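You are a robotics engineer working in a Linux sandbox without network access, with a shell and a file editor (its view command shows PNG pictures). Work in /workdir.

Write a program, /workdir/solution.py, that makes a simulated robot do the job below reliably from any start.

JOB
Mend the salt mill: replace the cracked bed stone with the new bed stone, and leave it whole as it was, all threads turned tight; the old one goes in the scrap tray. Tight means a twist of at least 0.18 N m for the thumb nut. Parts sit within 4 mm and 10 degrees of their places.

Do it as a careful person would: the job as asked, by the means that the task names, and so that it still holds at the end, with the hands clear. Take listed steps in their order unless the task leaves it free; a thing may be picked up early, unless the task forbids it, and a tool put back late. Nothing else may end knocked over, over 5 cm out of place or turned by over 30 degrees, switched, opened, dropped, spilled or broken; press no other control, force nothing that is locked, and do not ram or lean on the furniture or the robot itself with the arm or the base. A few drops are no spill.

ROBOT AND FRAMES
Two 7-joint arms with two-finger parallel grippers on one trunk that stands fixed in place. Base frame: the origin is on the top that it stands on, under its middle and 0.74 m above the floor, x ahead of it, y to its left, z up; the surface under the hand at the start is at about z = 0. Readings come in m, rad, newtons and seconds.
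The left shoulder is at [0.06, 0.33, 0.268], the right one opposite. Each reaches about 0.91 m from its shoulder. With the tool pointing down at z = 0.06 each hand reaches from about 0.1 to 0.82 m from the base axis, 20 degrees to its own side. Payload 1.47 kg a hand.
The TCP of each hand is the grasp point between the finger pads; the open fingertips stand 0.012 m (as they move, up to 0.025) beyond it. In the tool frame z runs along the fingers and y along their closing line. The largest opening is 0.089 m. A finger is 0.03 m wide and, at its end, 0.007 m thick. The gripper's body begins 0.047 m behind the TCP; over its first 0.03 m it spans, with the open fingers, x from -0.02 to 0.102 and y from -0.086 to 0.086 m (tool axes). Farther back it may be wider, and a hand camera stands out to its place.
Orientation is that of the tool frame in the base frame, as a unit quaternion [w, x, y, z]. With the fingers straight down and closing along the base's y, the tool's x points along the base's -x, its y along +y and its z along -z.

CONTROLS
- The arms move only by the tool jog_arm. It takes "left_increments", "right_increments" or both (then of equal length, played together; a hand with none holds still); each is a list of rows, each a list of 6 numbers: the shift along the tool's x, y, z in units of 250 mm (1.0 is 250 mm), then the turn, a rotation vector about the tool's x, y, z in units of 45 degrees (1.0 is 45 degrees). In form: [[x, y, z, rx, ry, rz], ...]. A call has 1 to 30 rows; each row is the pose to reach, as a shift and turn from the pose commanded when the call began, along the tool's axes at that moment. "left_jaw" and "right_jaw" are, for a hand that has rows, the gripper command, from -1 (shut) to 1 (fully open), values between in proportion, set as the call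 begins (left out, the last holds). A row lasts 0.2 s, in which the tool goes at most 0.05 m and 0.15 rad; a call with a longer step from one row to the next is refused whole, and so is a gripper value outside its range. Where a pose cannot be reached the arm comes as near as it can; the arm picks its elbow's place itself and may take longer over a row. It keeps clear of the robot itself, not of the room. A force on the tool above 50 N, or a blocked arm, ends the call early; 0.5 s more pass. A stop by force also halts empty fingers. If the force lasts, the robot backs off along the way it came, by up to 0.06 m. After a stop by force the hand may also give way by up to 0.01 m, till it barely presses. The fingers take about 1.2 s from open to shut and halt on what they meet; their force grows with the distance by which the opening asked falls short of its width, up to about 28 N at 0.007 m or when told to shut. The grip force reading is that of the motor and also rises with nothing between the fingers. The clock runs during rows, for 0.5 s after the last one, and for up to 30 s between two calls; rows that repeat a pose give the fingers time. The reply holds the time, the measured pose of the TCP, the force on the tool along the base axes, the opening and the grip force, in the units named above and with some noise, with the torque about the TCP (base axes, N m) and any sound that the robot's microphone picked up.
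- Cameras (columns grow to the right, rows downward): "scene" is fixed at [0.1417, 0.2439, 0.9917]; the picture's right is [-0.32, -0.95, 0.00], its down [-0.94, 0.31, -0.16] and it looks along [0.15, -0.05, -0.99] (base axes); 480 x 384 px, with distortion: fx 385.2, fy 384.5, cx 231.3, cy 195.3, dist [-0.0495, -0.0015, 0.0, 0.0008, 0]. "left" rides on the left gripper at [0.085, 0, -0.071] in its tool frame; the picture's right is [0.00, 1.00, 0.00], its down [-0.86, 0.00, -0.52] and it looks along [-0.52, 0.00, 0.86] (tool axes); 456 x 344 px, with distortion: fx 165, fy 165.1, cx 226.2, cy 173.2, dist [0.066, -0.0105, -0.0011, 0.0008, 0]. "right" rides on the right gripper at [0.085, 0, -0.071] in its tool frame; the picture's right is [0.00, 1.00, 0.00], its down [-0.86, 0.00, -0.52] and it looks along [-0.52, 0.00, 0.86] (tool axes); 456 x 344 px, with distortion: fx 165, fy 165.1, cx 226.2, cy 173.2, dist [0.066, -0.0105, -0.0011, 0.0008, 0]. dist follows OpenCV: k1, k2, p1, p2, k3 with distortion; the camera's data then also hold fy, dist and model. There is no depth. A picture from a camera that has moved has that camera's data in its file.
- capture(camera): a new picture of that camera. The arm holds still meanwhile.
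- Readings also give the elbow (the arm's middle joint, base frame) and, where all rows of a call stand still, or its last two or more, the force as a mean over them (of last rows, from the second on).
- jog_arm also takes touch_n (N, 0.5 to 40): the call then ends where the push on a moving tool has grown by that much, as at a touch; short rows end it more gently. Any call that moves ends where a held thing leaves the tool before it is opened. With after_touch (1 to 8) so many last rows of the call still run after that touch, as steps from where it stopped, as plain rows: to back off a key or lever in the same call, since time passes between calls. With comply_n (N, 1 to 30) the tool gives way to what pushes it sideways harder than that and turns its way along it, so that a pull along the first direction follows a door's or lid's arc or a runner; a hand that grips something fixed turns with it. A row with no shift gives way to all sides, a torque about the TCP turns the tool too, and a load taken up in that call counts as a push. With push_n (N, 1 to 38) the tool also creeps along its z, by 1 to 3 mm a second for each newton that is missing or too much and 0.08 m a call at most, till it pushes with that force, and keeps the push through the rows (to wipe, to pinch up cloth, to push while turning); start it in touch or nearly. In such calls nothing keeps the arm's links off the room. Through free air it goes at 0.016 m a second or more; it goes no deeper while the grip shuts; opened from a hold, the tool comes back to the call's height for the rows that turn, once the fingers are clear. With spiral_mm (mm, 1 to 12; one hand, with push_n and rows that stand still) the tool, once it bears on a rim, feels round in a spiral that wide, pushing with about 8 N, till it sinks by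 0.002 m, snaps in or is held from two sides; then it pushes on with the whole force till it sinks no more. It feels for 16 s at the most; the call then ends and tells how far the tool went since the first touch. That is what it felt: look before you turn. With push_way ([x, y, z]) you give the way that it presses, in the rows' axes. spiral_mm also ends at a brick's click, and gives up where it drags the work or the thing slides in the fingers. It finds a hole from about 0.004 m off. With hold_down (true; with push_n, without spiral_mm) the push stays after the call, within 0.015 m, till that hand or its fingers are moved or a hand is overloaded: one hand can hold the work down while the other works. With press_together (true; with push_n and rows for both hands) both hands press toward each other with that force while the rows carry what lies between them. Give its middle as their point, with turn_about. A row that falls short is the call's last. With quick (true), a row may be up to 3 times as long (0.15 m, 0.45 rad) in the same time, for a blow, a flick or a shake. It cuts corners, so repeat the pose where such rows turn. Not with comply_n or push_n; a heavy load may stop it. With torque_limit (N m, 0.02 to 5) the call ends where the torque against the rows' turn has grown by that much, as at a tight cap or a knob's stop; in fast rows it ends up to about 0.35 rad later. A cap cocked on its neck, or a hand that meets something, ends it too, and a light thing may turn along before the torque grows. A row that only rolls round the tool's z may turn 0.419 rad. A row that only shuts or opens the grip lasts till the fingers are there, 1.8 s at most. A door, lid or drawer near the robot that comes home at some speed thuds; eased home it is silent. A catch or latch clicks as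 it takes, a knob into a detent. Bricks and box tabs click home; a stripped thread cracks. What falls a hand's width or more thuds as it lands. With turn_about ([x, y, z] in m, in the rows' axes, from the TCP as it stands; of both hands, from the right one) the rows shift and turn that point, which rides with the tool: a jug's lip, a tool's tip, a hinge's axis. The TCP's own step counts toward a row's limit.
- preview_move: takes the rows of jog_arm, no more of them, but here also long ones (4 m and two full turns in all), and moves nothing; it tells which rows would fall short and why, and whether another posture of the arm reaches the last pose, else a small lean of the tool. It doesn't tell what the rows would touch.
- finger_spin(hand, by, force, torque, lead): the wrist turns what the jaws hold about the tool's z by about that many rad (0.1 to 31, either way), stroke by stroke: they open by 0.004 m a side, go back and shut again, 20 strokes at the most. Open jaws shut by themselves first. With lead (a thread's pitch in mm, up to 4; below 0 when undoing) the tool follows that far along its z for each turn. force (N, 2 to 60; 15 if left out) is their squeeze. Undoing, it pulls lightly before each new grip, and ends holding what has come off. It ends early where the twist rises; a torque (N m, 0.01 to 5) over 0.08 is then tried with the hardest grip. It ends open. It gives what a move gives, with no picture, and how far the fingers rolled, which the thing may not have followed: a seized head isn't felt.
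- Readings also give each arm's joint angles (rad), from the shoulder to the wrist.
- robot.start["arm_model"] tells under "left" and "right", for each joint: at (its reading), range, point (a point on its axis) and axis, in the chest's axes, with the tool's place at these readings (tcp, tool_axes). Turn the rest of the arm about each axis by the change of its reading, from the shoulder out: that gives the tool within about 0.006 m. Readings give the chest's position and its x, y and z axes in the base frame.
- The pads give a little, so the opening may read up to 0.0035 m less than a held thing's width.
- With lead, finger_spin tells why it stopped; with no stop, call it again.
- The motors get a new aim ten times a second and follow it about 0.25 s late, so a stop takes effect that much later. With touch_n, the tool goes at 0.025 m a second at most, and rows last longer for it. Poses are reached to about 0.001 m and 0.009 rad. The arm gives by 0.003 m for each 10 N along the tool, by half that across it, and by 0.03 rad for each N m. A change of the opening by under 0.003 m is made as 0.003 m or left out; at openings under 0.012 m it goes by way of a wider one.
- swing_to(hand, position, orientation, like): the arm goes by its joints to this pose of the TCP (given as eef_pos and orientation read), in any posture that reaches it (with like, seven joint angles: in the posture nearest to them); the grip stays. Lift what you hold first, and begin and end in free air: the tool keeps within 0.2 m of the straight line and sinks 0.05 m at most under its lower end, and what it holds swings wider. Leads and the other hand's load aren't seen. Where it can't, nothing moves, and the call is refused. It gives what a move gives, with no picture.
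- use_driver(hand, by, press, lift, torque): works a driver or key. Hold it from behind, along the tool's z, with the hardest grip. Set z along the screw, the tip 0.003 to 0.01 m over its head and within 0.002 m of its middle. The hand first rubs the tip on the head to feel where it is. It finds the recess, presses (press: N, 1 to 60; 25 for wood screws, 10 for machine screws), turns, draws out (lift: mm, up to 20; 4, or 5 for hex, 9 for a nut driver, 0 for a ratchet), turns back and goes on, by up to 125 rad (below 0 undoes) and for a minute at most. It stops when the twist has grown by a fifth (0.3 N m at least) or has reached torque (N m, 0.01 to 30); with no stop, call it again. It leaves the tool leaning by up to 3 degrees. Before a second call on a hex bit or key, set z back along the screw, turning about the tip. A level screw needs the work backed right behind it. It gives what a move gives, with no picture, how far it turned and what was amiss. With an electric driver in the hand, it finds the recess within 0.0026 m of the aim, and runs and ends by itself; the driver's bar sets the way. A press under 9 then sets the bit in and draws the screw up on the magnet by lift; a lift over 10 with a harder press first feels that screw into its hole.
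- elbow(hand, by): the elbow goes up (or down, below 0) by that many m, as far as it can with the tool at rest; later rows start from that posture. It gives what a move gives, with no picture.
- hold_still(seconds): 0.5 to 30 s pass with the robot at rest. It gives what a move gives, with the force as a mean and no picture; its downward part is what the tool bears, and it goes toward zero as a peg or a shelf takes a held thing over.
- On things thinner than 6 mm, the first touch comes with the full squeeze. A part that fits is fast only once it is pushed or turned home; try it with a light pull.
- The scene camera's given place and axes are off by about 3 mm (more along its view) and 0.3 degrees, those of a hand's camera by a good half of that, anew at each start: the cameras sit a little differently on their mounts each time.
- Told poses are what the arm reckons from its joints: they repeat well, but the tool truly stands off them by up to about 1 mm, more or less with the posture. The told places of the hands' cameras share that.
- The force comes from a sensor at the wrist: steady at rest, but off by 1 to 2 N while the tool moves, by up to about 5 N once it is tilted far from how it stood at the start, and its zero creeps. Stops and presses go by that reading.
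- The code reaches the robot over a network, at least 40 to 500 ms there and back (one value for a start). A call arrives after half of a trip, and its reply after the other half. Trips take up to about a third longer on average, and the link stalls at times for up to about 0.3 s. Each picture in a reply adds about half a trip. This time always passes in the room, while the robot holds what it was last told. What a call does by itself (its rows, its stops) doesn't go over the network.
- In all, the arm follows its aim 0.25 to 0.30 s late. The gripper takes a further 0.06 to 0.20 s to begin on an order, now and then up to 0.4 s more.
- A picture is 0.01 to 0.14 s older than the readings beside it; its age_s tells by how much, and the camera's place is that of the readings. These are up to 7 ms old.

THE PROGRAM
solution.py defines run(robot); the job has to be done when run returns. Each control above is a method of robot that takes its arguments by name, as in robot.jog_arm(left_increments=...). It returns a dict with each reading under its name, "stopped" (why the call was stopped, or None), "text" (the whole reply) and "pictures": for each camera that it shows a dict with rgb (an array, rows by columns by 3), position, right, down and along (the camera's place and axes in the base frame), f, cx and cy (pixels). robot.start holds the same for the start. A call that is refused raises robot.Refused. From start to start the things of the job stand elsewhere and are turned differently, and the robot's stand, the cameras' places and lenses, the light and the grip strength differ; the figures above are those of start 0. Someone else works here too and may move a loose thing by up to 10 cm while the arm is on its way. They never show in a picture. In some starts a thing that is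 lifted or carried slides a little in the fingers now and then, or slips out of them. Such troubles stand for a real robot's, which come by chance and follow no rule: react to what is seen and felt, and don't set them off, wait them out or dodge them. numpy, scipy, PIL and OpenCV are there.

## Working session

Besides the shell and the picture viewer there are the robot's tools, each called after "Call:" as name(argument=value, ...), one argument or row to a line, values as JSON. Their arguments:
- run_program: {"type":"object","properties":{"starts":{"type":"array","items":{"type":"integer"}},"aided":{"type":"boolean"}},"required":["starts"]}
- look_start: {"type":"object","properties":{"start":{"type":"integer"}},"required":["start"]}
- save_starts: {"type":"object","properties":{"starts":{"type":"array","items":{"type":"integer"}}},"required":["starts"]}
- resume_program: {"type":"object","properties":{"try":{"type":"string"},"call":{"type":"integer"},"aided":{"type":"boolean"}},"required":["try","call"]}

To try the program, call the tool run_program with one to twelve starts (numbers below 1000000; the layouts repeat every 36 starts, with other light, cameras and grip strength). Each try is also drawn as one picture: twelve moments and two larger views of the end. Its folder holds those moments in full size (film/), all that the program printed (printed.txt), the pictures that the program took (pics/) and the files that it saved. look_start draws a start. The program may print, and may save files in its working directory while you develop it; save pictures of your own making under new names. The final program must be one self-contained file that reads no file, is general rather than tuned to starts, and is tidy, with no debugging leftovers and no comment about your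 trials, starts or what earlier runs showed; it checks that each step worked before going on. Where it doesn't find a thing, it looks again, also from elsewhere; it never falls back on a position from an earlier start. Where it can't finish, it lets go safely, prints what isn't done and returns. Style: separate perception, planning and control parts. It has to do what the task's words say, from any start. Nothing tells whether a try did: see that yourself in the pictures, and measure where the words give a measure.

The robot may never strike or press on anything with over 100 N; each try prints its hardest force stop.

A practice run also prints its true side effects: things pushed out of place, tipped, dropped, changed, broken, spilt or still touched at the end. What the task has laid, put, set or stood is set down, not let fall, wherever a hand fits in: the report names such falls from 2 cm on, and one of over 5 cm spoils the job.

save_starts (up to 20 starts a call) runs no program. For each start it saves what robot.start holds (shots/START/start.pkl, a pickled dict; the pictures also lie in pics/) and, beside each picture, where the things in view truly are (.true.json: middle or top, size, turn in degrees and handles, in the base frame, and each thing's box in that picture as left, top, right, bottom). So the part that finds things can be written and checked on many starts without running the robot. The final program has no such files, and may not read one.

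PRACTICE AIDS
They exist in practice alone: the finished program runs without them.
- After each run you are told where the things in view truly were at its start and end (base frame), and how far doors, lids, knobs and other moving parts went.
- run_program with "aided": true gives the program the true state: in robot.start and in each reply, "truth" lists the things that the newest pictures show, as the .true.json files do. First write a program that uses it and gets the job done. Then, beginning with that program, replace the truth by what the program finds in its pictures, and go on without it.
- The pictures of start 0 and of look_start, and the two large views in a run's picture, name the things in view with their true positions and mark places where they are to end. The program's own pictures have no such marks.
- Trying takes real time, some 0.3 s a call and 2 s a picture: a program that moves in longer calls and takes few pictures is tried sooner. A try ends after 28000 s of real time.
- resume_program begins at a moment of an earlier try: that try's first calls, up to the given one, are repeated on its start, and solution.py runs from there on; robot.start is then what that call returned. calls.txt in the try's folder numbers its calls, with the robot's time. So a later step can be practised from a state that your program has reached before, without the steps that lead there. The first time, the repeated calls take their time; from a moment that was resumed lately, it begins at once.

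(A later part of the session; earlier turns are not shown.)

```bash
cd /workdir && mkdir -p dev && cat > dev/tab.py <<'E'
import json,pickle,glob
import numpy as np
for s in range(36):
    th={}
    for c in ['scene','left','right']:
        for t in json.load(open(f'shots/{s}/pics/000_{c}.true.json'))['things']:
            th[t['name']]=t
    d=pickle.load(open(f'shots/{s}/start.pkl','rb'))
    print(s, 'cam',d['pictures']['scene']['position'],d['pictures']['scene']['rgb'].shape, round(d['pictures']['scene']['f']), d['pictures']['left']['rgb'].shape,d['pictures']['left']['f'], 'L',d['left_eef_pos'],'R',d['right_eef_pos'],d['chest position'])
    for n,t in th.items():
        if n=='scrap': continue
        print('    ',n,t.get('centre',t.get('top')),t['size'],t['yaw'],t.get('foot_top_z'))
E
python3 dev/tab.py | head -330
```

```text
0 cam [0.1417 0.2439 0.9917] (384, 480, 3) 385 (344, 456, 3) 165.0 L [0.3298, 0.3238, 0.4084] R [0.3888, 0.0429, 0.3332] [-0.0, 0.0, 0.268]
     new bed stone [0.17, 0.072, 0.01] [0.056, 0.056, 0.02] -97.0 [0.0, 0.02]
     runner stone [0.417, 0.219, 0.056] [0.055, 0.055, 0.02] -135.0 [0.046, 0.066]
     wooden hopper [0.417, 0.219, 0.057] [0.077, 0.077, 0.061] -135.0 [0.026, 0.087]
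     mill crank [0.393, 0.195, 0.106] [0.093, 0.024, 0.036] -135.0 [0.088, 0.124]
     thumb nut [0.417, 0.219, 0.108] [0.028, 0.028, 0.016] -135.0 [0.1, 0.116]
     leaflet [0.574, -0.007, 0.133] [0.42, 0.193, 0.265] -129.0 [0.0, 0.265]
     scrap tray [0.356, 0.077, 0.01] [0.12, 0.12, 0.02] 46.0 [0.0, 0.02]
1 cam [ 0.7319 -0.6395  0.3511] (384, 480, 3) 497 (344, 456, 3) 165.0 L [0.3786, 0.0986, 0.3103] R [0.3287, -0.2122, 0.3545] [0.0001, -0.0001, 0.268]
     new bed stone [0.145, 0.036, 0.01] [0.056, 0.056, 0.02] 16.0 [0.0, 0.02]
     wooden hopper [0.11, -0.1, 0.057] [0.077, 0.077, 0.061] 90.0 [0.026, 0.087]
     mill crank [0.11, -0.065, 0.106] [0.093, 0.024, 0.036] 90.0 [0.088, 0.124]
     thumb nut [0.11, -0.1, 0.108] [0.028, 0.028, 0.016] 90.0 [0.1, 0.116]
     scrap tray [0.255, 0.224, 0.01] [0.12, 0.12, 0.02] 110.0 [0.0, 0.02]
2 cam [0.1822 0.9611 0.5952] (384, 480, 3) 501 (344, 456, 3) 165.0 L [0.3454, 0.5328, 0.3719] R [0.3861, 0.0663, 0.335] [0.0001, 0.0, 0.2681]
     new bed stone [0.325, 0.189, 0.01] [0.056, 0.056, 0.02] 166.0 [0.0, 0.02]
     runner stone [0.34, 0.35, 0.056] [0.055, 0.055, 0.02] -90.0 [0.046, 0.066]
     wooden hopper [0.34, 0.35, 0.057] [0.077, 0.077, 0.061] -90.0 [0.026, 0.087]
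     mill crank [0.34, 0.315, 0.106] [0.093, 0.024, 0.036] -90.0 [0.088, 0.124]
     thumb nut [0.34, 0.35, 0.108] [0.028, 0.028, 0.016] -90.0 [0.1, 0.116]
     leaflet [0.58, 0.2, 0.133] [0.42, 0.193, 0.265] -104.0 [0.0, 0.265]
     scrap tray [0.225, 0.016, 0.01] [0.12, 0.12, 0.02] -83.0 [0.0, 0.02]
     salt crock [0.62, 0.62, 0.059] [0.116, 0.116, 0.118] -90.0 [0.0, 0.118]
3 cam [ 0.0177 -0.1354  0.9803] (384, 480, 3) 339 (344, 456, 3) 165.0 L [0.3515, 0.4448, 0.3636] R [0.3894, 0.042, 0.3242] [-0.0001, -0.0001, 0.268]
     new bed stone [0.161, 0.079, 0.01] [0.056, 0.056, 0.02] -58.0 [0.0, 0.02]
     runner stone [0.24, 0.25, 0.056] [0.055, 0.055, 0.02] -90.0 [0.046, 0.066]
     wooden hopper [0.24, 0.25, 0.057] [0.077, 0.077, 0.061] -90.0 [0.026, 0.087]
     mill crank [0.24, 0.215, 0.106] [0.093, 0.024, 0.036] -90.0 [0.088, 0.124]
     thumb nut [0.24, 0.25, 0.108] [0.028, 0.028, 0.016] -90.0 [0.1, 0.116]
     leaflet [0.535, 0.201, 0.133] [0.42, 0.193, 0.265] -88.0 [0.0, 0.265]
     salt crock [0.52, 0.52, 0.059] [0.116, 0.116, 0.118] -90.0 [0.0, 0.118]
     scrap tray [0.222, -0.104, 0.01] [0.12, 0.12, 0.02] -91.0 [0.0, 0.02]
4 cam [-0.2791 -0.3925  0.7035] (384, 480, 3) 410 (344, 456, 3) 165.0 L [0.0687, 0.7307, 0.3273] R [0.3182, 0.0365, 0.3657] [-0.0, -0.0001, 0.2681]
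     new bed stone [0.266, 0.203, 0.01] [0.056, 0.056, 0.02] -80.0 [0.0, 0.02]
     runner stone [0.24, 0.35, 0.056] [0.055, 0.055, 0.02] -90.0 [0.046, 0.066]
     wooden hopper [0.24, 0.35, 0.057] [0.077, 0.077, 0.061] -90.0 [0.026, 0.087]
     mill crank [0.24, 0.315, 0.106] [0.093, 0.024, 0.036] -90.0 [0.088, 0.124]
     thumb nut [0.24, 0.35, 0.108] [0.028, 0.028, 0.016] -90.0 [0.1, 0.116]
     leaflet [0.5, 0.202, 0.133] [0.42, 0.193, 0.265] -79.0 [0.0, 0.265]
     scrap tray [0.198, -0.1, 0.01] [0.12, 0.12, 0.02] -61.0 [0.0, 0.02]
5 cam [-0.1031  0.1643  1.3501] (384, 480, 3) 501 (344, 456, 3) 165.0 L [0.3451, 0.4901, 0.357] R [0.3918, 0.0154, 0.3927] [0.0, -0.0, 0.268]
     new bed stone [0.192, 0.111, 0.01] [0.056, 0.056, 0.02] 15.0 [0.0, 0.02]
     runner stone [0.34, 0.25, 0.056] [0.055, 0.055, 0.02] -90.0 [0.046, 0.066]
     wooden hopper [0.34, 0.25, 0.057] [0.077, 0.077, 0.061] -90.0 [0.026, 0.087]
     mill crank [0.34, 0.215, 0.106] [0.093, 0.024, 0.036] -90.0 [0.088, 0.124]
     thumb nut [0.34, 0.25, 0.108] [0.028, 0.028, 0.016] -90.0 [0.1, 0.116]
     leaflet [0.581, 0.049, 0.133] [0.42, 0.193, 0.265] -103.0 [0.0, 0.265]
     scrap tray [0.334, -0.03, 0.01] [0.12, 0.12, 0.02] -97.0 [0.0, 0.02]
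     salt crock [0.62, 0.52, 0.059] [0.116, 0.116, 0.118] -90.0 [0.0, 0.118]
6 cam [0.0225 0.2561 1.0627] (384, 480, 3) 462 (344, 456, 3) 165.0 L [0.3884, 0.5295, 0.3071] R [0.4627, 0.0142, 0.3545] [-0.0001, -0.0001, 0.268]
     new bed stone [0.239, 0.147, 0.01] [0.056, 0.056, 0.02] 146.0 [0.0, 0.02]
     runner stone [0.34, 0.25, 0.056] [0.055, 0.055, 0.02] -90.0 [0.046, 0.066]
     wooden hopper [0.34, 0.25, 0.057] [0.077, 0.077, 0.061] -90.0 [0.026, 0.087]
     mill crank [0.34, 0.215, 0.106] [0.093, 0.024, 0.036] -90.0 [0.088, 0.124]
     thumb nut [0.34, 0.25, 0.108] [0.028, 0.028, 0.016] -90.0 [0.1, 0.116]
     salt crock [0.62, 0.52, 0.059] [0.116, 0.116, 0.118] -90.0 [0.0, 0.118]
     leaflet [0.604, 0.213, 0.133] [0.42, 0.193, 0.265] -97.0 [0.0, 0.265]
     scrap tray [0.421, -0.146, 0.01] [0.12, 0.12, 0.02] -117.0 [0.0, 0.02]
7 cam [-0.0661 -0.0204  0.971 ] (384, 480, 3) 501 (344, 456, 3) 165.0 L [0.3645, 0.3965, 0.3535] R [0.389, 0.0421, 0.3102] [0.0, -0.0, 0.2681]
     new bed stone [0.178, -0.047, 0.01] [0.056, 0.056, 0.02] -81.0 [0.0, 0.02]
     runner stone [0.29, 0.25, 0.056] [0.055, 0.055, 0.02] -90.0 [0.046, 0.066]
     wooden hopper [0.29, 0.25, 0.057] [0.077, 0.077, 0.061] -90.0 [0.026, 0.087]
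     mill crank [0.29, 0.215, 0.106] [0.093, 0.024, 0.036] -90.0 [0.088, 0.124]
     thumb nut [0.29, 0.25, 0.108] [0.028, 0.028, 0.016] -90.0 [0.1, 0.116]
     leaflet [0.549, -0.008, 0.133] [0.42, 0.193, 0.265] -104.0 [0.0, 0.265]
     scrap tray [0.314, -0.053, 0.01] [0.12, 0.12, 0.02] -95.0 [0.0, 0.02]
     salt crock [0.57, 0.52, 0.059] [0.116, 0.116, 0.118] -90.0 [0.0, 0.118]
8 cam [-0.0092  0.2352  0.974 ] (384, 480, 3) 501 (344, 456, 3) 165.0 L [0.3811, 0.4056, 0.3219] R [0.389, 0.0454, 0.3502] [0.0001, -0.0001, 0.268]
     new bed stone [0.164, 0.149, 0.01] [0.056, 0.056, 0.02] 104.0 [0.0, 0.02]
     runner stone [0.417, 0.219, 0.056] [0.055, 0.055, 0.02] -135.0 [0.046, 0.066]
     wooden hopper [0.417, 0.219, 0.057] [0.077, 0.077, 0.061] -135.0 [0.026, 0.087]
     mill crank [0.393, 0.195, 0.106] [0.093, 0.024, 0.036] -135.0 [0.088, 0.124]
     thumb nut [0.417, 0.219, 0.108] [0.028, 0.028, 0.016] -135.0 [0.1, 0.116]
     leaflet [0.547, -0.026, 0.133] [0.42, 0.193, 0.265] -149.0 [0.0, 0.265]
     scrap tray [0.316, 0.115, 0.01] [0.12, 0.12, 0.02] 137.0 [0.0, 0.02]
9 cam [-0.1421 -0.4043  0.683 ] (384, 480, 3) 501 (344, 456, 3) 165.0 L [0.3687, 0.4557, 0.3376] R [0.3918, 0.0068, 0.3748] [-0.0001, -0.0001, 0.268]
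     new bed stone [0.321, 0.2, 0.01] [0.056, 0.056, 0.02] -67.0 [0.0, 0.02]
     runner stone [0.34, 0.35, 0.056] [0.055, 0.055, 0.02] -90.0 [0.046, 0.066]
     wooden hopper [0.34, 0.35, 0.057] [0.077, 0.077, 0.061] -90.0 [0.026, 0.087]
     mill crank [0.34, 0.315, 0.106] [0.093, 0.024, 0.036] -90.0 [0.088, 0.124]
     thumb nut [0.34, 0.35, 0.108] [0.028, 0.028, 0.016] -90.0 [0.1, 0.116]
     leaflet [0.513, 0.309, 0.133] [0.42, 0.193, 0.265] -95.0 [0.0, 0.265]
     scrap tray [0.247, -0.016, 0.01] [0.12, 0.12, 0.02] -101.0 [0.0, 0.02]
     salt crock [0.62, 0.62, 0.059] [0.116, 0.116, 0.118] -90.0 [0.0, 0.118]
10 cam [0.2041 0.3195 1.0121] (384, 480, 3) 501 (344, 456, 3) 165.0 L [0.3852, 0.378, 0.3454] R [0.3169, 0.0462, 0.3693] [-0.0002, 0.0, 0.268]
     new bed stone [0.178, 0.114, 0.01] [0.056, 0.056, 0.02] -85.0 [0.0, 0.02]
     runner stone [0.417, 0.219, 0.056] [0.055, 0.055, 0.02] -135.0 [0.046, 0.066]
     wooden hopper [0.417, 0.219, 0.057] [0.077, 0.077, 0.061] -135.0 [0.026, 0.087]
     mill crank [0.393, 0.195, 0.106] [0.093, 0.024, 0.036] -135.0 [0.088, 0.124]
     thumb nut [0.417, 0.219, 0.108] [0.028, 0.028, 0.016] -135.0 [0.1, 0.116]
     scrap tray [0.315, 0.043, 0.01] [0.12, 0.12, 0.02] 156.0 [0.0, 0.02]
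     leaflet [0.559, -0.036, 0.133] [0.42, 0.193, 0.265] -141.0 [0.0, 0.265]
11 cam [-0.5748 -0.0115  1.0851] (384, 480, 3) 501 (344, 456, 3) 165.0 L [0.3715, 0.1249, 0.3348] R [0.4336, -0.33, 0.3571] [-0.0001, -0.0001, 0.268]
     new bed stone [0.168, -0.262, 0.01] [0.056, 0.056, 0.02] 1.0 [0.0, 0.02]
     wooden hopper [0.134, 0.064, 0.057] [0.077, 0.077, 0.061] -45.0 [0.026, 0.087]
     mill crank [0.159, 0.039, 0.106] [0.093, 0.024, 0.036] -45.0 [0.088, 0.124]
     thumb nut [0.134, 0.064, 0.108] [0.028, 0.028, 0.016] -45.0 [0.1, 0.116]
     leaflet [0.463, 0.109, 0.133] [0.42, 0.193, 0.265] -40.0 [0.0, 0.265]
     scrap tray [0.266, -0.096, 0.01] [0.12, 0.12, 0.02] 27.0 [0.0, 0.02]
12 cam [ 0.0263 -0.0454  1.004 ] (384, 480, 3) 391 (344, 456, 3) 165.0 L [0.3615, 0.4686, 0.3323] R [0.4613, 0.029, 0.3406] [-0.0001, -0.0002, 0.268]
     new bed stone [0.155, 0.083, 0.01] [0.056, 0.056, 0.02] -120.0 [0.0, 0.02]
     runner stone [0.24, 0.25, 0.056] [0.055, 0.055, 0.02] -90.0 [0.046, 0.066]
     wooden hopper [0.24, 0.25, 0.057] [0.077, 0.077, 0.061] -90.0 [0.026, 0.087]
     mill crank [0.24, 0.215, 0.106] [0.093, 0.024, 0.036] -90.0 [0.088, 0.124]
     thumb nut [0.24, 0.25, 0.108] [0.028, 0.028, 0.016] -90.0 [0.1, 0.116]
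     leaflet [0.521, 0.098, 0.133] [0.42, 0.193, 0.265] -85.0 [0.0, 0.265]
     salt crock [0.52, 0.52, 0.059] [0.116, 0.116, 0.118] -90.0 [0.0, 0.118]
13 cam [-0.0106 -0.1112  0.9306] (384, 480, 3) 373 (344, 456, 3) 165.0 L [0.3399, 0.3766, 0.3475] R [0.3164, 0.0516, 0.3784] [-0.0001, -0.0002, 0.2679]
     new bed stone [0.255, 0.176, 0.01] [0.056, 0.056, 0.02] -27.0 [0.0, 0.02]
     runner stone [0.29, 0.3, 0.056] [0.055, 0.055, 0.02] -90.0 [0.046, 0.066]
     wooden hopper [0.29, 0.3, 0.057] [0.077, 0.077, 0.061] -90.0 [0.026, 0.087]
     mill crank [0.29, 0.265, 0.106] [0.093, 0.024, 0.036] -90.0 [0.088, 0.124]
     thumb nut [0.29, 0.3, 0.108] [0.028, 0.028, 0.016] -90.0 [0.1, 0.116]
     leaflet [0.514, 0.137, 0.133] [0.42, 0.193, 0.265] -94.0 [0.0, 0.265]
     scrap tray [0.191, -0.038, 0.01] [0.12, 0.12, 0.02] -103.0 [0.0, 0.02]
     salt crock [0.57, 0.57, 0.059] [0.116, 0.116, 0.118] -90.0 [0.0, 0.118]
14 cam [-0.0489 -0.0188  0.9835] (384, 480, 3) 461 (344, 456, 3) 165.0 L [0.4057, 0.4026, 0.3298] R [0.4628, 0.0084, 0.3705] [0.0, -0.0001, 0.2681]
     new bed stone [0.281, -0.062, 0.01] [0.056, 0.056, 0.02] -158.0 [0.0, 0.02]
     runner stone [0.34, 0.25, 0.056] [0.055, 0.055, 0.02] -90.0 [0.046, 0.066]
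     wooden hopper [0.34, 0.25, 0.057] [0.077, 0.077, 0.061] -90.0 [0.026, 0.087]
     mill crank [0.34, 0.215, 0.106] [0.093, 0.024, 0.036] -90.0 [0.088, 0.124]
     thumb nut [0.34, 0.25, 0.108] [0.028, 0.028, 0.016] -90.0 [0.1, 0.116]
     leaflet [0.512, 0.045, 0.133] [0.42, 0.193, 0.265] -89.0 [0.0, 0.265]
     salt crock [0.62, 0.52, 0.059] [0.116, 0.116, 0.118] -90.0 [0.0, 0.118]
     scrap tray [0.321, -0.182, 0.01] [0.12, 0.12, 0.02] -89.0 [0.0, 0.02]
15 cam [-0.1542  0.0843  1.3413] (384, 480, 3) 501 (344, 456, 3) 165.0 L [0.4443, 0.4869, 0.4039] R [0.3861, 0.0673, 0.3453] [-0.0, 0.0001, 0.2679]
     new bed stone [0.25, 0.203, 0.01] [0.056, 0.056, 0.02] -13.0 [0.0, 0.02]
     runner stone [0.34, 0.3, 0.056] [0.055, 0.055, 0.02] -90.0 [0.046, 0.066]
     wooden hopper [0.34, 0.3, 0.057] [0.077, 0.077, 0.061] -90.0 [0.026, 0.087]
     mill crank [0.34, 0.265, 0.106] [0.093, 0.024, 0.036] -90.0 [0.088, 0.124]
     thumb nut [0.34, 0.3, 0.108] [0.028, 0.028, 0.016] -90.0 [0.1, 0.116]
     scrap tray [0.34, -0.027, 0.01] [0.12, 0.12, 0.02] -105.0 [0.0, 0.02]
     leaflet [0.578, 0.238, 0.133] [0.42, 0.193, 0.265] -93.0 [0.0, 0.265]
     salt crock [0.62, 0.57, 0.059] [0.116, 0.116, 0.118] -90.0 [0.0, 0.118]
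16 cam [-0.0308 -0.2438  1.0376] (384, 480, 3) 361 (344, 456, 3) 165.0 L [0.4624, 0.0205, 0.3267] R [0.3526, -0.3001, 0.3511] [0.0001, -0.0, 0.2678]
     new bed stone [0.069, -0.09, 0.01] [0.056, 0.056, 0.02] 153.0 [0.0, 0.02]
     runner stone [0.19, 0.0, 0.056] [0.055, 0.055, 0.02] -90.0 [0.046, 0.066]
     wooden hopper [0.19, 0.0, 0.057] [0.077, 0.077, 0.061] -90.0 [0.026, 0.087]
     mill crank [0.19, -0.035, 0.106] [0.093, 0.024, 0.036] -90.0 [0.088, 0.124]
     thumb nut [0.19, 0.0, 0.108] [0.028, 0.028, 0.016] -90.0 [0.1, 0.116]
     leaflet [0.496, -0.274, 0.133] [0.42, 0.193, 0.265] -89.0 [0.0, 0.265]
     salt crock [0.47, 0.27, 0.059] [0.116, 0.116, 0.118] -90.0 [0.0, 0.118]
     scrap tray [0.206, -0.207, 0.01] [0.12, 0.12, 0.02] 17.0 [0.0, 0.02]
     herb crock [0.47, -0.57, 0.059] [0.116, 0.116, 0.118] -90.0 [0.0, 0.118]
17 cam [-0.0552  0.1136  1.0899] (384, 480, 3) 438 (344, 456, 3) 165.0 L [0.3621, 0.5085, 0.3988] R [0.3189, 0.0343, 0.3731] [0.0, -0.0001, 0.2677]
     new bed stone [0.192, 0.066, 0.01] [0.056, 0.056, 0.02] 125.0 [0.0, 0.02]
     runner stone [0.29, 0.25, 0.056] [0.055, 0.055, 0.02] -90.0 [0.046, 0.066]
     wooden hopper [0.29, 0.25, 0.057] [0.077, 0.077, 0.061] -90.0 [0.026, 0.087]
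     mill crank [0.29, 0.215, 0.106] [0.093, 0.024, 0.036] -90.0 [0.088, 0.124]
     thumb nut [0.29, 0.25, 0.108] [0.028, 0.028, 0.016] -90.0 [0.1, 0.116]
     leaflet [0.48, 0.191, 0.133] [0.42, 0.193, 0.265] -80.0 [0.0, 0.265]
     salt crock [0.57, 0.52, 0.059] [0.116, 0.116, 0.118] -90.0 [0.0, 0.118]
     scrap tray [0.338, -0.172, 0.01] [0.12, 0.12, 0.02] -107.0 [0.0, 0.02]
18 cam [0.1443 0.165  1.0132] (384, 480, 3) 428 (344, 456, 3) 165.0 L [0.3518, 0.5353, 0.357] R [0.3906, 0.0298, 0.3174] [0.0002, -0.0, 0.268]
     new bed stone [0.456, 0.105, 0.01] [0.056, 0.056, 0.02] 54.0 [0.0, 0.02]
     runner stone [0.34, 0.3, 0.056] [0.055, 0.055, 0.02] -90.0 [0.046, 0.066]
     wooden hopper [0.34, 0.3, 0.057] [0.077, 0.077, 0.061] -90.0 [0.026, 0.087]
     mill crank [0.34, 0.265, 0.106] [0.093, 0.024, 0.036] -90.0 [0.088, 0.124]
     thumb nut [0.34, 0.3, 0.108] [0.028, 0.028, 0.016] -90.0 [0.1, 0.116]
     scrap tray [0.281, 0.017, 0.01] [0.12, 0.12, 0.02] -105.0 [0.0, 0.02]
     leaflet [0.635, 0.264, 0.133] [0.42, 0.193, 0.265] -85.0 [0.0, 0.265]
     salt crock [0.62, 0.57, 0.059] [0.116, 0.116, 0.118] -90.0 [0.0, 0.118]
19 cam [0.0617 0.2671 1.0158] (384, 480, 3) 461 (344, 456, 3) 165.0 L [0.3636, 0.4527, 0.3566] R [0.3841, 0.0757, 0.3495] [-0.0001, -0.0001, 0.2681]
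     new bed stone [0.213, 0.078, 0.01] [0.056, 0.056, 0.02] 8.0 [0.0, 0.02]
     runner stone [0.34, 0.25, 0.056] [0.055, 0.055, 0.02] -90.0 [0.046, 0.066]
     wooden hopper [0.34, 0.25, 0.057] [0.077, 0.077, 0.061] -90.0 [0.026, 0.087]
     mill crank [0.34, 0.215, 0.106] [0.093, 0.024, 0.036] -90.0 [0.088, 0.124]
     thumb nut [0.34, 0.25, 0.108] [0.028, 0.028, 0.016] -90.0 [0.1, 0.116]
     leaflet [0.576, 0.13, 0.133] [0.42, 0.193, 0.265] -92.0 [0.0, 0.265]
     salt crock [0.62, 0.52, 0.059] [0.116, 0.116, 0.118] -90.0 [0.0, 0.118]
     scrap tray [0.22, -0.111, 0.01] [0.12, 0.12, 0.02] 4.0 [0.0, 0.02]
20 cam [0.0739 0.2668 1.0182] (384, 480, 3) 501 (344, 456, 3) 165.0 L [0.3527, 0.4014, 0.3406] R [0.3161, 0.0525, 0.4047] [0.0001, -0.0001, 0.2682]
     new bed stone [0.322, 0.027, 0.01] [0.056, 0.056, 0.02] -81.0 [0.0, 0.02]
     runner stone [0.417, 0.219, 0.056] [0.055, 0.055, 0.02] -135.0 [0.046, 0.066]
     wooden hopper [0.417, 0.219, 0.057] [0.077, 0.077, 0.061] -135.0 [0.026, 0.087]
     mill crank [0.393, 0.195, 0.106] [0.093, 0.024, 0.036] -135.0 [0.088, 0.124]
     thumb nut [0.417, 0.219, 0.108] [0.028, 0.028, 0.016] -135.0 [0.1, 0.116]
     leaflet [0.578, -0.006, 0.133] [0.42, 0.193, 0.265] -144.0 [0.0, 0.265]
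     scrap tray [0.19, 0.193, 0.01] [0.12, 0.12, 0.02] -84.0 [0.0, 0.02]
21 cam [0.0475 0.2102 0.9571] (384, 480, 3) 428 (344, 456, 3) 165.0 L [0.3316, 0.3233, 0.4061] R [0.4619, -0.0289, 0.3305] [-0.0, 0.0, 0.268]
     new bed stone [0.431, 0.066, 0.01] [0.056, 0.056, 0.02] -168.0 [0.0, 0.02]
     runner stone [0.34, 0.25, 0.056] [0.055, 0.055, 0.02] -90.0 [0.046, 0.066]
     wooden hopper [0.34, 0.25, 0.057] [0.077, 0.077, 0.061] -90.0 [0.026, 0.087]
     mill crank [0.34, 0.215, 0.106] [0.093, 0.024, 0.036] -90.0 [0.088, 0.124]
     thumb nut [0.34, 0.25, 0.108] [0.028, 0.028, 0.016] -90.0 [0.1, 0.116]
     leaflet [0.628, 0.054, 0.133] [0.42, 0.193, 0.265] -89.0 [0.0, 0.265]
     scrap tray [0.4, -0.185, 0.01] [0.12, 0.12, 0.02] -115.0 [0.0, 0.02]
     herb crock [0.62, -0.32, 0.059] [0.116, 0.116, 0.118] -90.0 [0.0, 0.118]
22 cam [-0.1649  0.1086  1.0134] (384, 480, 3) 500 (344, 456, 3) 165.0 L [0.3377, 0.4597, 0.3428] R [0.386, 0.0661, 0.339] [-0.0001, 0.0, 0.2679]
     new bed stone [0.185, 0.162, 0.01] [0.056, 0.056, 0.02] 106.0 [0.0, 0.02]
     runner stone [0.34, 0.25, 0.056] [0.055, 0.055, 0.02] -90.0 [0.046, 0.066]
     wooden hopper [0.34, 0.25, 0.057] [0.077, 0.077, 0.061] -90.0 [0.026, 0.087]
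     mill crank [0.34, 0.215, 0.106] [0.093, 0.024, 0.036] -90.0 [0.088, 0.124]
     thumb nut [0.34, 0.25, 0.108] [0.028, 0.028, 0.016] -90.0 [0.1, 0.116]
     leaflet [0.538, 0.232, 0.133] [0.42, 0.193, 0.265] -87.0 [0.0, 0.265]
     salt crock [0.62, 0.52, 0.059] [0.116, 0.116, 0.118] -90.0 [0.0, 0.118]
     scrap tray [0.341, -0.197, 0.01] [0.12, 0.12, 0.02] -70.0 [0.0, 0.02]
23 cam [ 0.0574 -0.1781  0.9901] (384, 480, 3) 501 (344, 456, 3) 165.0 L [0.3671, 0.137, 0.3657] R [0.3723, -0.1217, 0.3941] [0.0001, 0.0, 0.268]
     new bed stone [0.319, -0.06, 0.01] [0.056, 0.056, 0.02] 61.0 [0.0, 0.02]
     runner stone [0.134, 0.064, 0.056] [0.055, 0.055, 0.02] -45.0 [0.046, 0.066]
     wooden hopper [0.134, 0.064, 0.057] [0.077, 0.077, 0.061] -45.0 [0.026, 0.087]
     mill crank [0.159, 0.039, 0.106] [0.093, 0.024, 0.036] -45.0 [0.088, 0.124]
     thumb nut [0.134, 0.064, 0.108] [0.028, 0.028, 0.016] -45.0 [0.1, 0.116]
     leaflet [0.5, 0.037, 0.133] [0.42, 0.193, 0.265] -51.0 [0.0, 0.265]
     scrap tray [0.271, -0.187, 0.01] [0.12, 0.12, 0.02] -40.0 [0.0, 0.02]
24 cam [-0.0153 -0.0058  0.9879] (384, 480, 3) 411 (344, 456, 3) 165.0 L [0.3885, 0.408, 0.3465] R [0.3831, 0.0784, 0.326] [-0.0, -0.0001, 0.2682]
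     new bed stone [0.222, 0.278, 0.01] [0.056, 0.056, 0.02] -82.0 [0.0, 0.02]
     runner stone [0.34, 0.35, 0.056] [0.055, 0.055, 0.02] -90.0 [0.046, 0.066]
     wooden hopper [0.34, 0.35, 0.057] [0.077, 0.077, 0.061] -90.0 [0.026, 0.087]
     mill crank [0.34, 0.315, 0.106] [0.093, 0.024, 0.036] -90.0 [0.088, 0.124]
     thumb nut [0.34, 0.35, 0.108] [0.028, 0.028, 0.016] -90.0 [0.1, 0.116]
     leaflet [0.54, 0.087, 0.133] [0.42, 0.193, 0.265] -88.0 [0.0, 0.265]
     scrap tray [0.262, 0.005, 0.01] [0.12, 0.12, 0.02] -73.0 [0.0, 0.02]
     salt crock [0.62, 0.62, 0.059] [0.116, 0.116, 0.118] -90.0 [0.0, 0.118]
25 cam [-0.0325  0.131   0.9599] (384, 480, 3) 464 (344, 456, 3) 165.0 L [0.3472, 0.4041, 0.3443] R [0.3169, 0.048, 0.3896] [0.0002, -0.0001, 0.268]
     new bed stone [0.331, 0.2, 0.01] [0.056, 0.056, 0.02] -177.0 [0.0, 0.02]
     runner stone [0.34, 0.35, 0.056] [0.055, 0.055, 0.02] -90.0 [0.046, 0.066]
     wooden hopper [0.34, 0.35, 0.057] [0.077, 0.077, 0.061] -90.0 [0.026, 0.087]
     mill crank [0.34, 0.315, 0.106] [0.093, 0.024, 0.036] -90.0 [0.088, 0.124]
     thumb nut [0.34, 0.35, 0.108] [0.028, 0.028, 0.016] -90.0 [0.1, 0.116]
     leaflet [0.552, 0.191, 0.133] [0.42, 0.193, 0.265] -76.0 [0.0, 0.265]
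     scrap tray [0.249, -0.017, 0.01] [0.12, 0.12, 0.02] -74.0 [0.0, 0.02]
26 cam [-0.2682 -0.2978  0.7195] (384, 480, 3) 461 (344, 456, 3) 165.0 L [0.0684, 0.7306, 0.3639] R [0.317, 0.0447, 0.3943] [-0.0001, -0.0, 0.268]
     new bed stone [0.247, 0.179, 0.01] [0.056, 0.056, 0.02] -155.0 [0.0, 0.02]
     runner stone [0.24, 0.35, 0.056] [0.055, 0.055, 0.02] -90.0 [0.046, 0.066]
     wooden hopper [0.24, 0.35, 0.057] [0.077, 0.077, 0.061] -90.0 [0.026, 0.087]
     mill crank [0.24, 0.315, 0.106] [0.093, 0.024, 0.036] -90.0 [0.088, 0.124]
     thumb nut [0.24, 0.35, 0.108] [0.028, 0.028, 0.016] -90.0 [0.1, 0.116]
     leaflet [0.531, 0.086, 0.133] [0.42, 0.193, 0.265] -89.0 [0.0, 0.265]
     scrap tray [0.226, 0.024, 0.01] [0.12, 0.12, 0.02] -91.0 [0.0, 0.02]
27 cam [ 0.0944 -0.2285  1.0197] (384, 480, 3) 500 (344, 456, 3) 165.0 L [0.3636, 0.1455, 0.3774] R [0.3272, -0.2142, 0.3788] [-0.0, 0.0001, 0.2678]
     new bed stone [0.316, -0.094, 0.01] [0.056, 0.056, 0.02] -98.0 [0.0, 0.02]
     runner stone [0.134, 0.064, 0.056] [0.055, 0.055, 0.02] -45.0 [0.046, 0.066]
     wooden hopper [0.134, 0.064, 0.057] [0.077, 0.077, 0.061] -45.0 [0.026, 0.087]
     mill crank [0.159, 0.039, 0.106] [0.093, 0.024, 0.036] -45.0 [0.088, 0.124]
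     thumb nut [0.134, 0.064, 0.108] [0.028, 0.028, 0.016] -45.0 [0.1, 0.116]
     leaflet [0.507, 0.075, 0.133] [0.42, 0.193, 0.265] -41.0 [0.0, 0.265]
     scrap tray [0.381, -0.311, 0.01] [0.12, 0.12, 0.02] -12.0 [0.0, 0.02]
28 cam [ 0.0983 -0.364   0.9949] (384, 480, 3) 501 (344, 456, 3) 165.0 L [0.363, 0.1472, 0.3607] R [0.4339, -0.3296, 0.3606] [-0.0, -0.0001, 0.268]
     new bed stone [0.144, -0.171, 0.01] [0.056, 0.056, 0.02] 101.0 [0.0, 0.02]
     runner stone [0.134, 0.064, 0.056] [0.055, 0.055, 0.02] -45.0 [0.046, 0.066]
     wooden hopper [0.134, 0.064, 0.057] [0.077, 0.077, 0.061] -45.0 [0.026, 0.087]
     mill crank [0.159, 0.039, 0.106] [0.093, 0.024, 0.036] -45.0 [0.088, 0.124]
     thumb nut [0.134, 0.064, 0.108] [0.028, 0.028, 0.016] -45.0 [0.1, 0.116]
     leaflet [0.504, 0.092, 0.133] [0.42, 0.193, 0.265] -45.0 [0.0, 0.265]
     scrap tray [0.35, -0.155, 0.01] [0.12, 0.12, 0.02] 164.0 [0.0, 0.02]
29 cam [-0.3349  1.0877  0.9055] (384, 480, 3) 501 (344, 456, 3) 165.0 L [0.3477, 0.5032, 0.3963] R [0.3849, 0.0718, 0.3083] [0.0, -0.0001, 0.2681]
     new bed stone [0.35, 0.244, 0.01] [0.056, 0.056, 0.02] 71.0 [0.0, 0.02]
     runner stone [0.24, 0.25, 0.056] [0.055, 0.055, 0.02] -90.0 [0.046, 0.066]
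     wooden hopper [0.24, 0.25, 0.057] [0.077, 0.077, 0.061] -90.0 [0.026, 0.087]
     mill crank [0.24, 0.215, 0.106] [0.093, 0.024, 0.036] -90.0 [0.088, 0.124]
     thumb nut [0.24, 0.25, 0.108] [0.028, 0.028, 0.016] -90.0 [0.1, 0.116]
     leaflet [0.527, -0.02, 0.133] [0.42, 0.193, 0.265] -91.0 [0.0, 0.265]
     scrap tray [0.155, 0.079, 0.01] [0.12, 0.12, 0.02] -81.0 [0.0, 0.02]
     salt crock [0.52, 0.52, 0.059] [0.116, 0.116, 0.118] -90.0 [0.0, 0.118]
30 cam [-0.0542  0.1202  1.0734] (384, 480, 3) 393 (344, 456, 3) 165.0 L [0.3867, 0.5205, 0.3672] R [0.3849, 0.0667, 0.3232] [0.0002, 0.0001, 0.268]
     new bed stone [0.137, 0.219, 0.01] [0.056, 0.056, 0.02] 166.0 [0.0, 0.02]
     runner stone [0.34, 0.3, 0.056] [0.055, 0.055, 0.02] -90.0 [0.046, 0.066]
     wooden hopper [0.34, 0.3, 0.057] [0.077, 0.077, 0.061] -90.0 [0.026, 0.087]
     mill crank [0.34, 0.265, 0.106] [0.093, 0.024, 0.036] -90.0 [0.088, 0.124]
     thumb nut [0.34, 0.3, 0.108] [0.028, 0.028, 0.016] -90.0 [0.1, 0.116]
     leaflet [0.569, 0.097, 0.133] [0.42, 0.193, 0.265] -82.0 [0.0, 0.265]
     scrap tray [0.172, 0.077, 0.01] [0.12, 0.12, 0.02] 138.0 [0.0, 0.02]
     salt crock [0.62, 0.57, 0.059] [0.116, 0.116, 0.118] -90.0 [0.0, 0.118]
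31 cam [ 0.4245 -0.106   1.0596] (384, 480, 3) 501 (344, 456, 3) 165.0 L [0.3866, 0.0626, 0.2996] R [0.4335, -0.4222, 0.3326] [0.0001, -0.0001, 0.2681]
     new bed stone [0.042, 0.098, 0.01] [0.056, 0.056, 0.02] -64.0 [0.0, 0.02]
     runner stone [0.11, -0.1, 0.056] [0.055, 0.055, 0.02] 90.0 [0.046, 0.066]
     wooden hopper [0.11, -0.1, 0.057] [0.077, 0.077, 0.061] 90.0 [0.026, 0.087]
     mill crank [0.11, -0.065, 0.106] [0.093, 0.024, 0.036] 90.0 [0.088, 0.124]
     thumb nut [0.11, -0.1, 0.108] [0.028, 0.028, 0.016] 90.0 [0.1, 0.116]
     scrap tray [0.231, 0.107, 0.01] [0.12, 0.12, 0.02] 88.0 [0.0, 0.02]
32 cam [-0.109  -0.2817  0.9222] (384, 480, 3) 353 (344, 456, 3) 165.0 L [0.4349, 0.4968, 0.374] R [0.4616, 0.0331, 0.3216] [-0.0001, -0.0, 0.2679]
     new bed stone [0.238, 0.108, 0.01] [0.056, 0.056, 0.02] 175.0 [0.0, 0.02]
     wooden hopper [0.24, 0.25, 0.057] [0.077, 0.077, 0.061] -90.0 [0.026, 0.087]
     mill crank [0.24, 0.215, 0.106] [0.093, 0.024, 0.036] -90.0 [0.088, 0.124]
     thumb nut [0.24, 0.25, 0.108] [0.028, 0.028, 0.016] -90.0 [0.1, 0.116]
     leaflet [0.531, 0.197, 0.133] [0.42, 0.193, 0.265] -88.0 [0.0, 0.265]
     salt crock [0.52, 0.52, 0.059] [0.116, 0.116, 0.118] -90.0 [0.0, 0.118]
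     scrap tray [0.202, -0.111, 0.01] [0.12, 0.12, 0.02] -65.0 [0.0, 0.02]
     herb crock [0.52, -0.32, 0.059] [0.116, 0.116, 0.118] -90.0 [0.0, 0.118]
33 cam [-0.0023  0.305   1.0709] (384, 480, 3) 501 (344, 456, 3) 165.0 L [0.1858, 0.7101, 0.3809] R [0.3909, 0.0256, 0.3977] [-0.0002, -0.0, 0.268]
     new bed stone [0.368, 0.191, 0.01] [0.056, 0.056, 0.02] 87.0 [0.0, 0.02]
     runner stone [0.34, 0.35, 0.056] [0.055, 0.055, 0.02] -90.0 [0.046, 0.066]
     wooden hopper [0.34, 0.35, 0.057] [0.077, 0.077, 0.061] -90.0 [0.026, 0.087]
     mill crank [0.34, 0.315, 0.106] [0.093, 0.024, 0.036] -90.0 [0.088, 0.124]
     thumb nut [0.34, 0.35, 0.108] [0.028, 0.028, 0.016] -90.0 [0.1, 0.116]
     scrap tray [0.287, -0.007, 0.01] [0.12, 0.12, 0.02] -60.0 [0.0, 0.02]
     leaflet [0.565, 0.251, 0.133] [0.42, 0.193, 0.265] -104.0 [0.0, 0.265]
34 cam [0.0176 0.1475 0.983 ] (384, 480, 3) 370 (344, 456, 3) 165.0 L [0.3975, 0.4707, 0.3969] R [0.4624, 0.005, 0.3124] [0.0, -0.0001, 0.2679]
     new bed stone [0.233, 0.002, 0.01] [0.056, 0.056, 0.02] -61.0 [0.0, 0.02]
     runner stone [0.417, 0.219, 0.056] [0.055, 0.055, 0.02] -135.0 [0.046, 0.066]
     wooden hopper [0.417, 0.219, 0.057] [0.077, 0.077, 0.061] -135.0 [0.026, 0.087]
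     mill crank [0.393, 0.195, 0.106] [0.093, 0.024, 0.036] -135.0 [0.088, 0.124]
     thumb nut [0.417, 0.219, 0.108] [0.028, 0.028, 0.016] -135.0 [0.1, 0.116]
     leaflet [0.549, 0.04, 0.133] [0.42, 0.193, 0.265] -123.0 [0.0, 0.265]
35 cam [0.2821 0.4887 0.9676] (384, 480, 3) 501 (344, 456, 3) 165.0 L [0.3981, 0.5162, 0.3985] R [0.4622, 0.0268, 0.3519] [0.0001, 0.0001, 0.268]
     new bed stone [0.452, 0.126, 0.01] [0.056, 0.056, 0.02] 155.0 [0.0, 0.02]
     runner stone [0.417, 0.219, 0.056] [0.055, 0.055, 0.02] -135.0 [0.046, 0.066]
     wooden hopper [0.417, 0.219, 0.057] [0.077, 0.077, 0.061] -135.0 [0.026, 0.087]
     mill crank [0.393, 0.195, 0.106] [0.093, 0.024, 0.036] -135.0 [0.088, 0.124]
     thumb nut [0.417, 0.219, 0.108] [0.028, 0.028, 0.016] -135.0 [0.1, 0.116]
     leaflet [0.563, -0.04, 0.133] [0.42, 0.193, 0.265] -135.0 [0.0, 0.265]
     scrap tray [0.281, 0.063, 0.01] [0.12, 0.12, 0.02] -78.0 [0.0, 0.02]
```

```bash
cd /workdir && python3 -c "
from PIL import Image
for k in range(3):
    M=Image.new('RGB',(480*4,384*3))
    for i in range(12):
        im=Image.open(f'shots/{k*12+i}/pics/000_scene.png')
        M.paste(im,((i%4)*480,(i//4)*384))
    M.save(f'dev/m{k}.png')
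"
```

```text
(no output)
```

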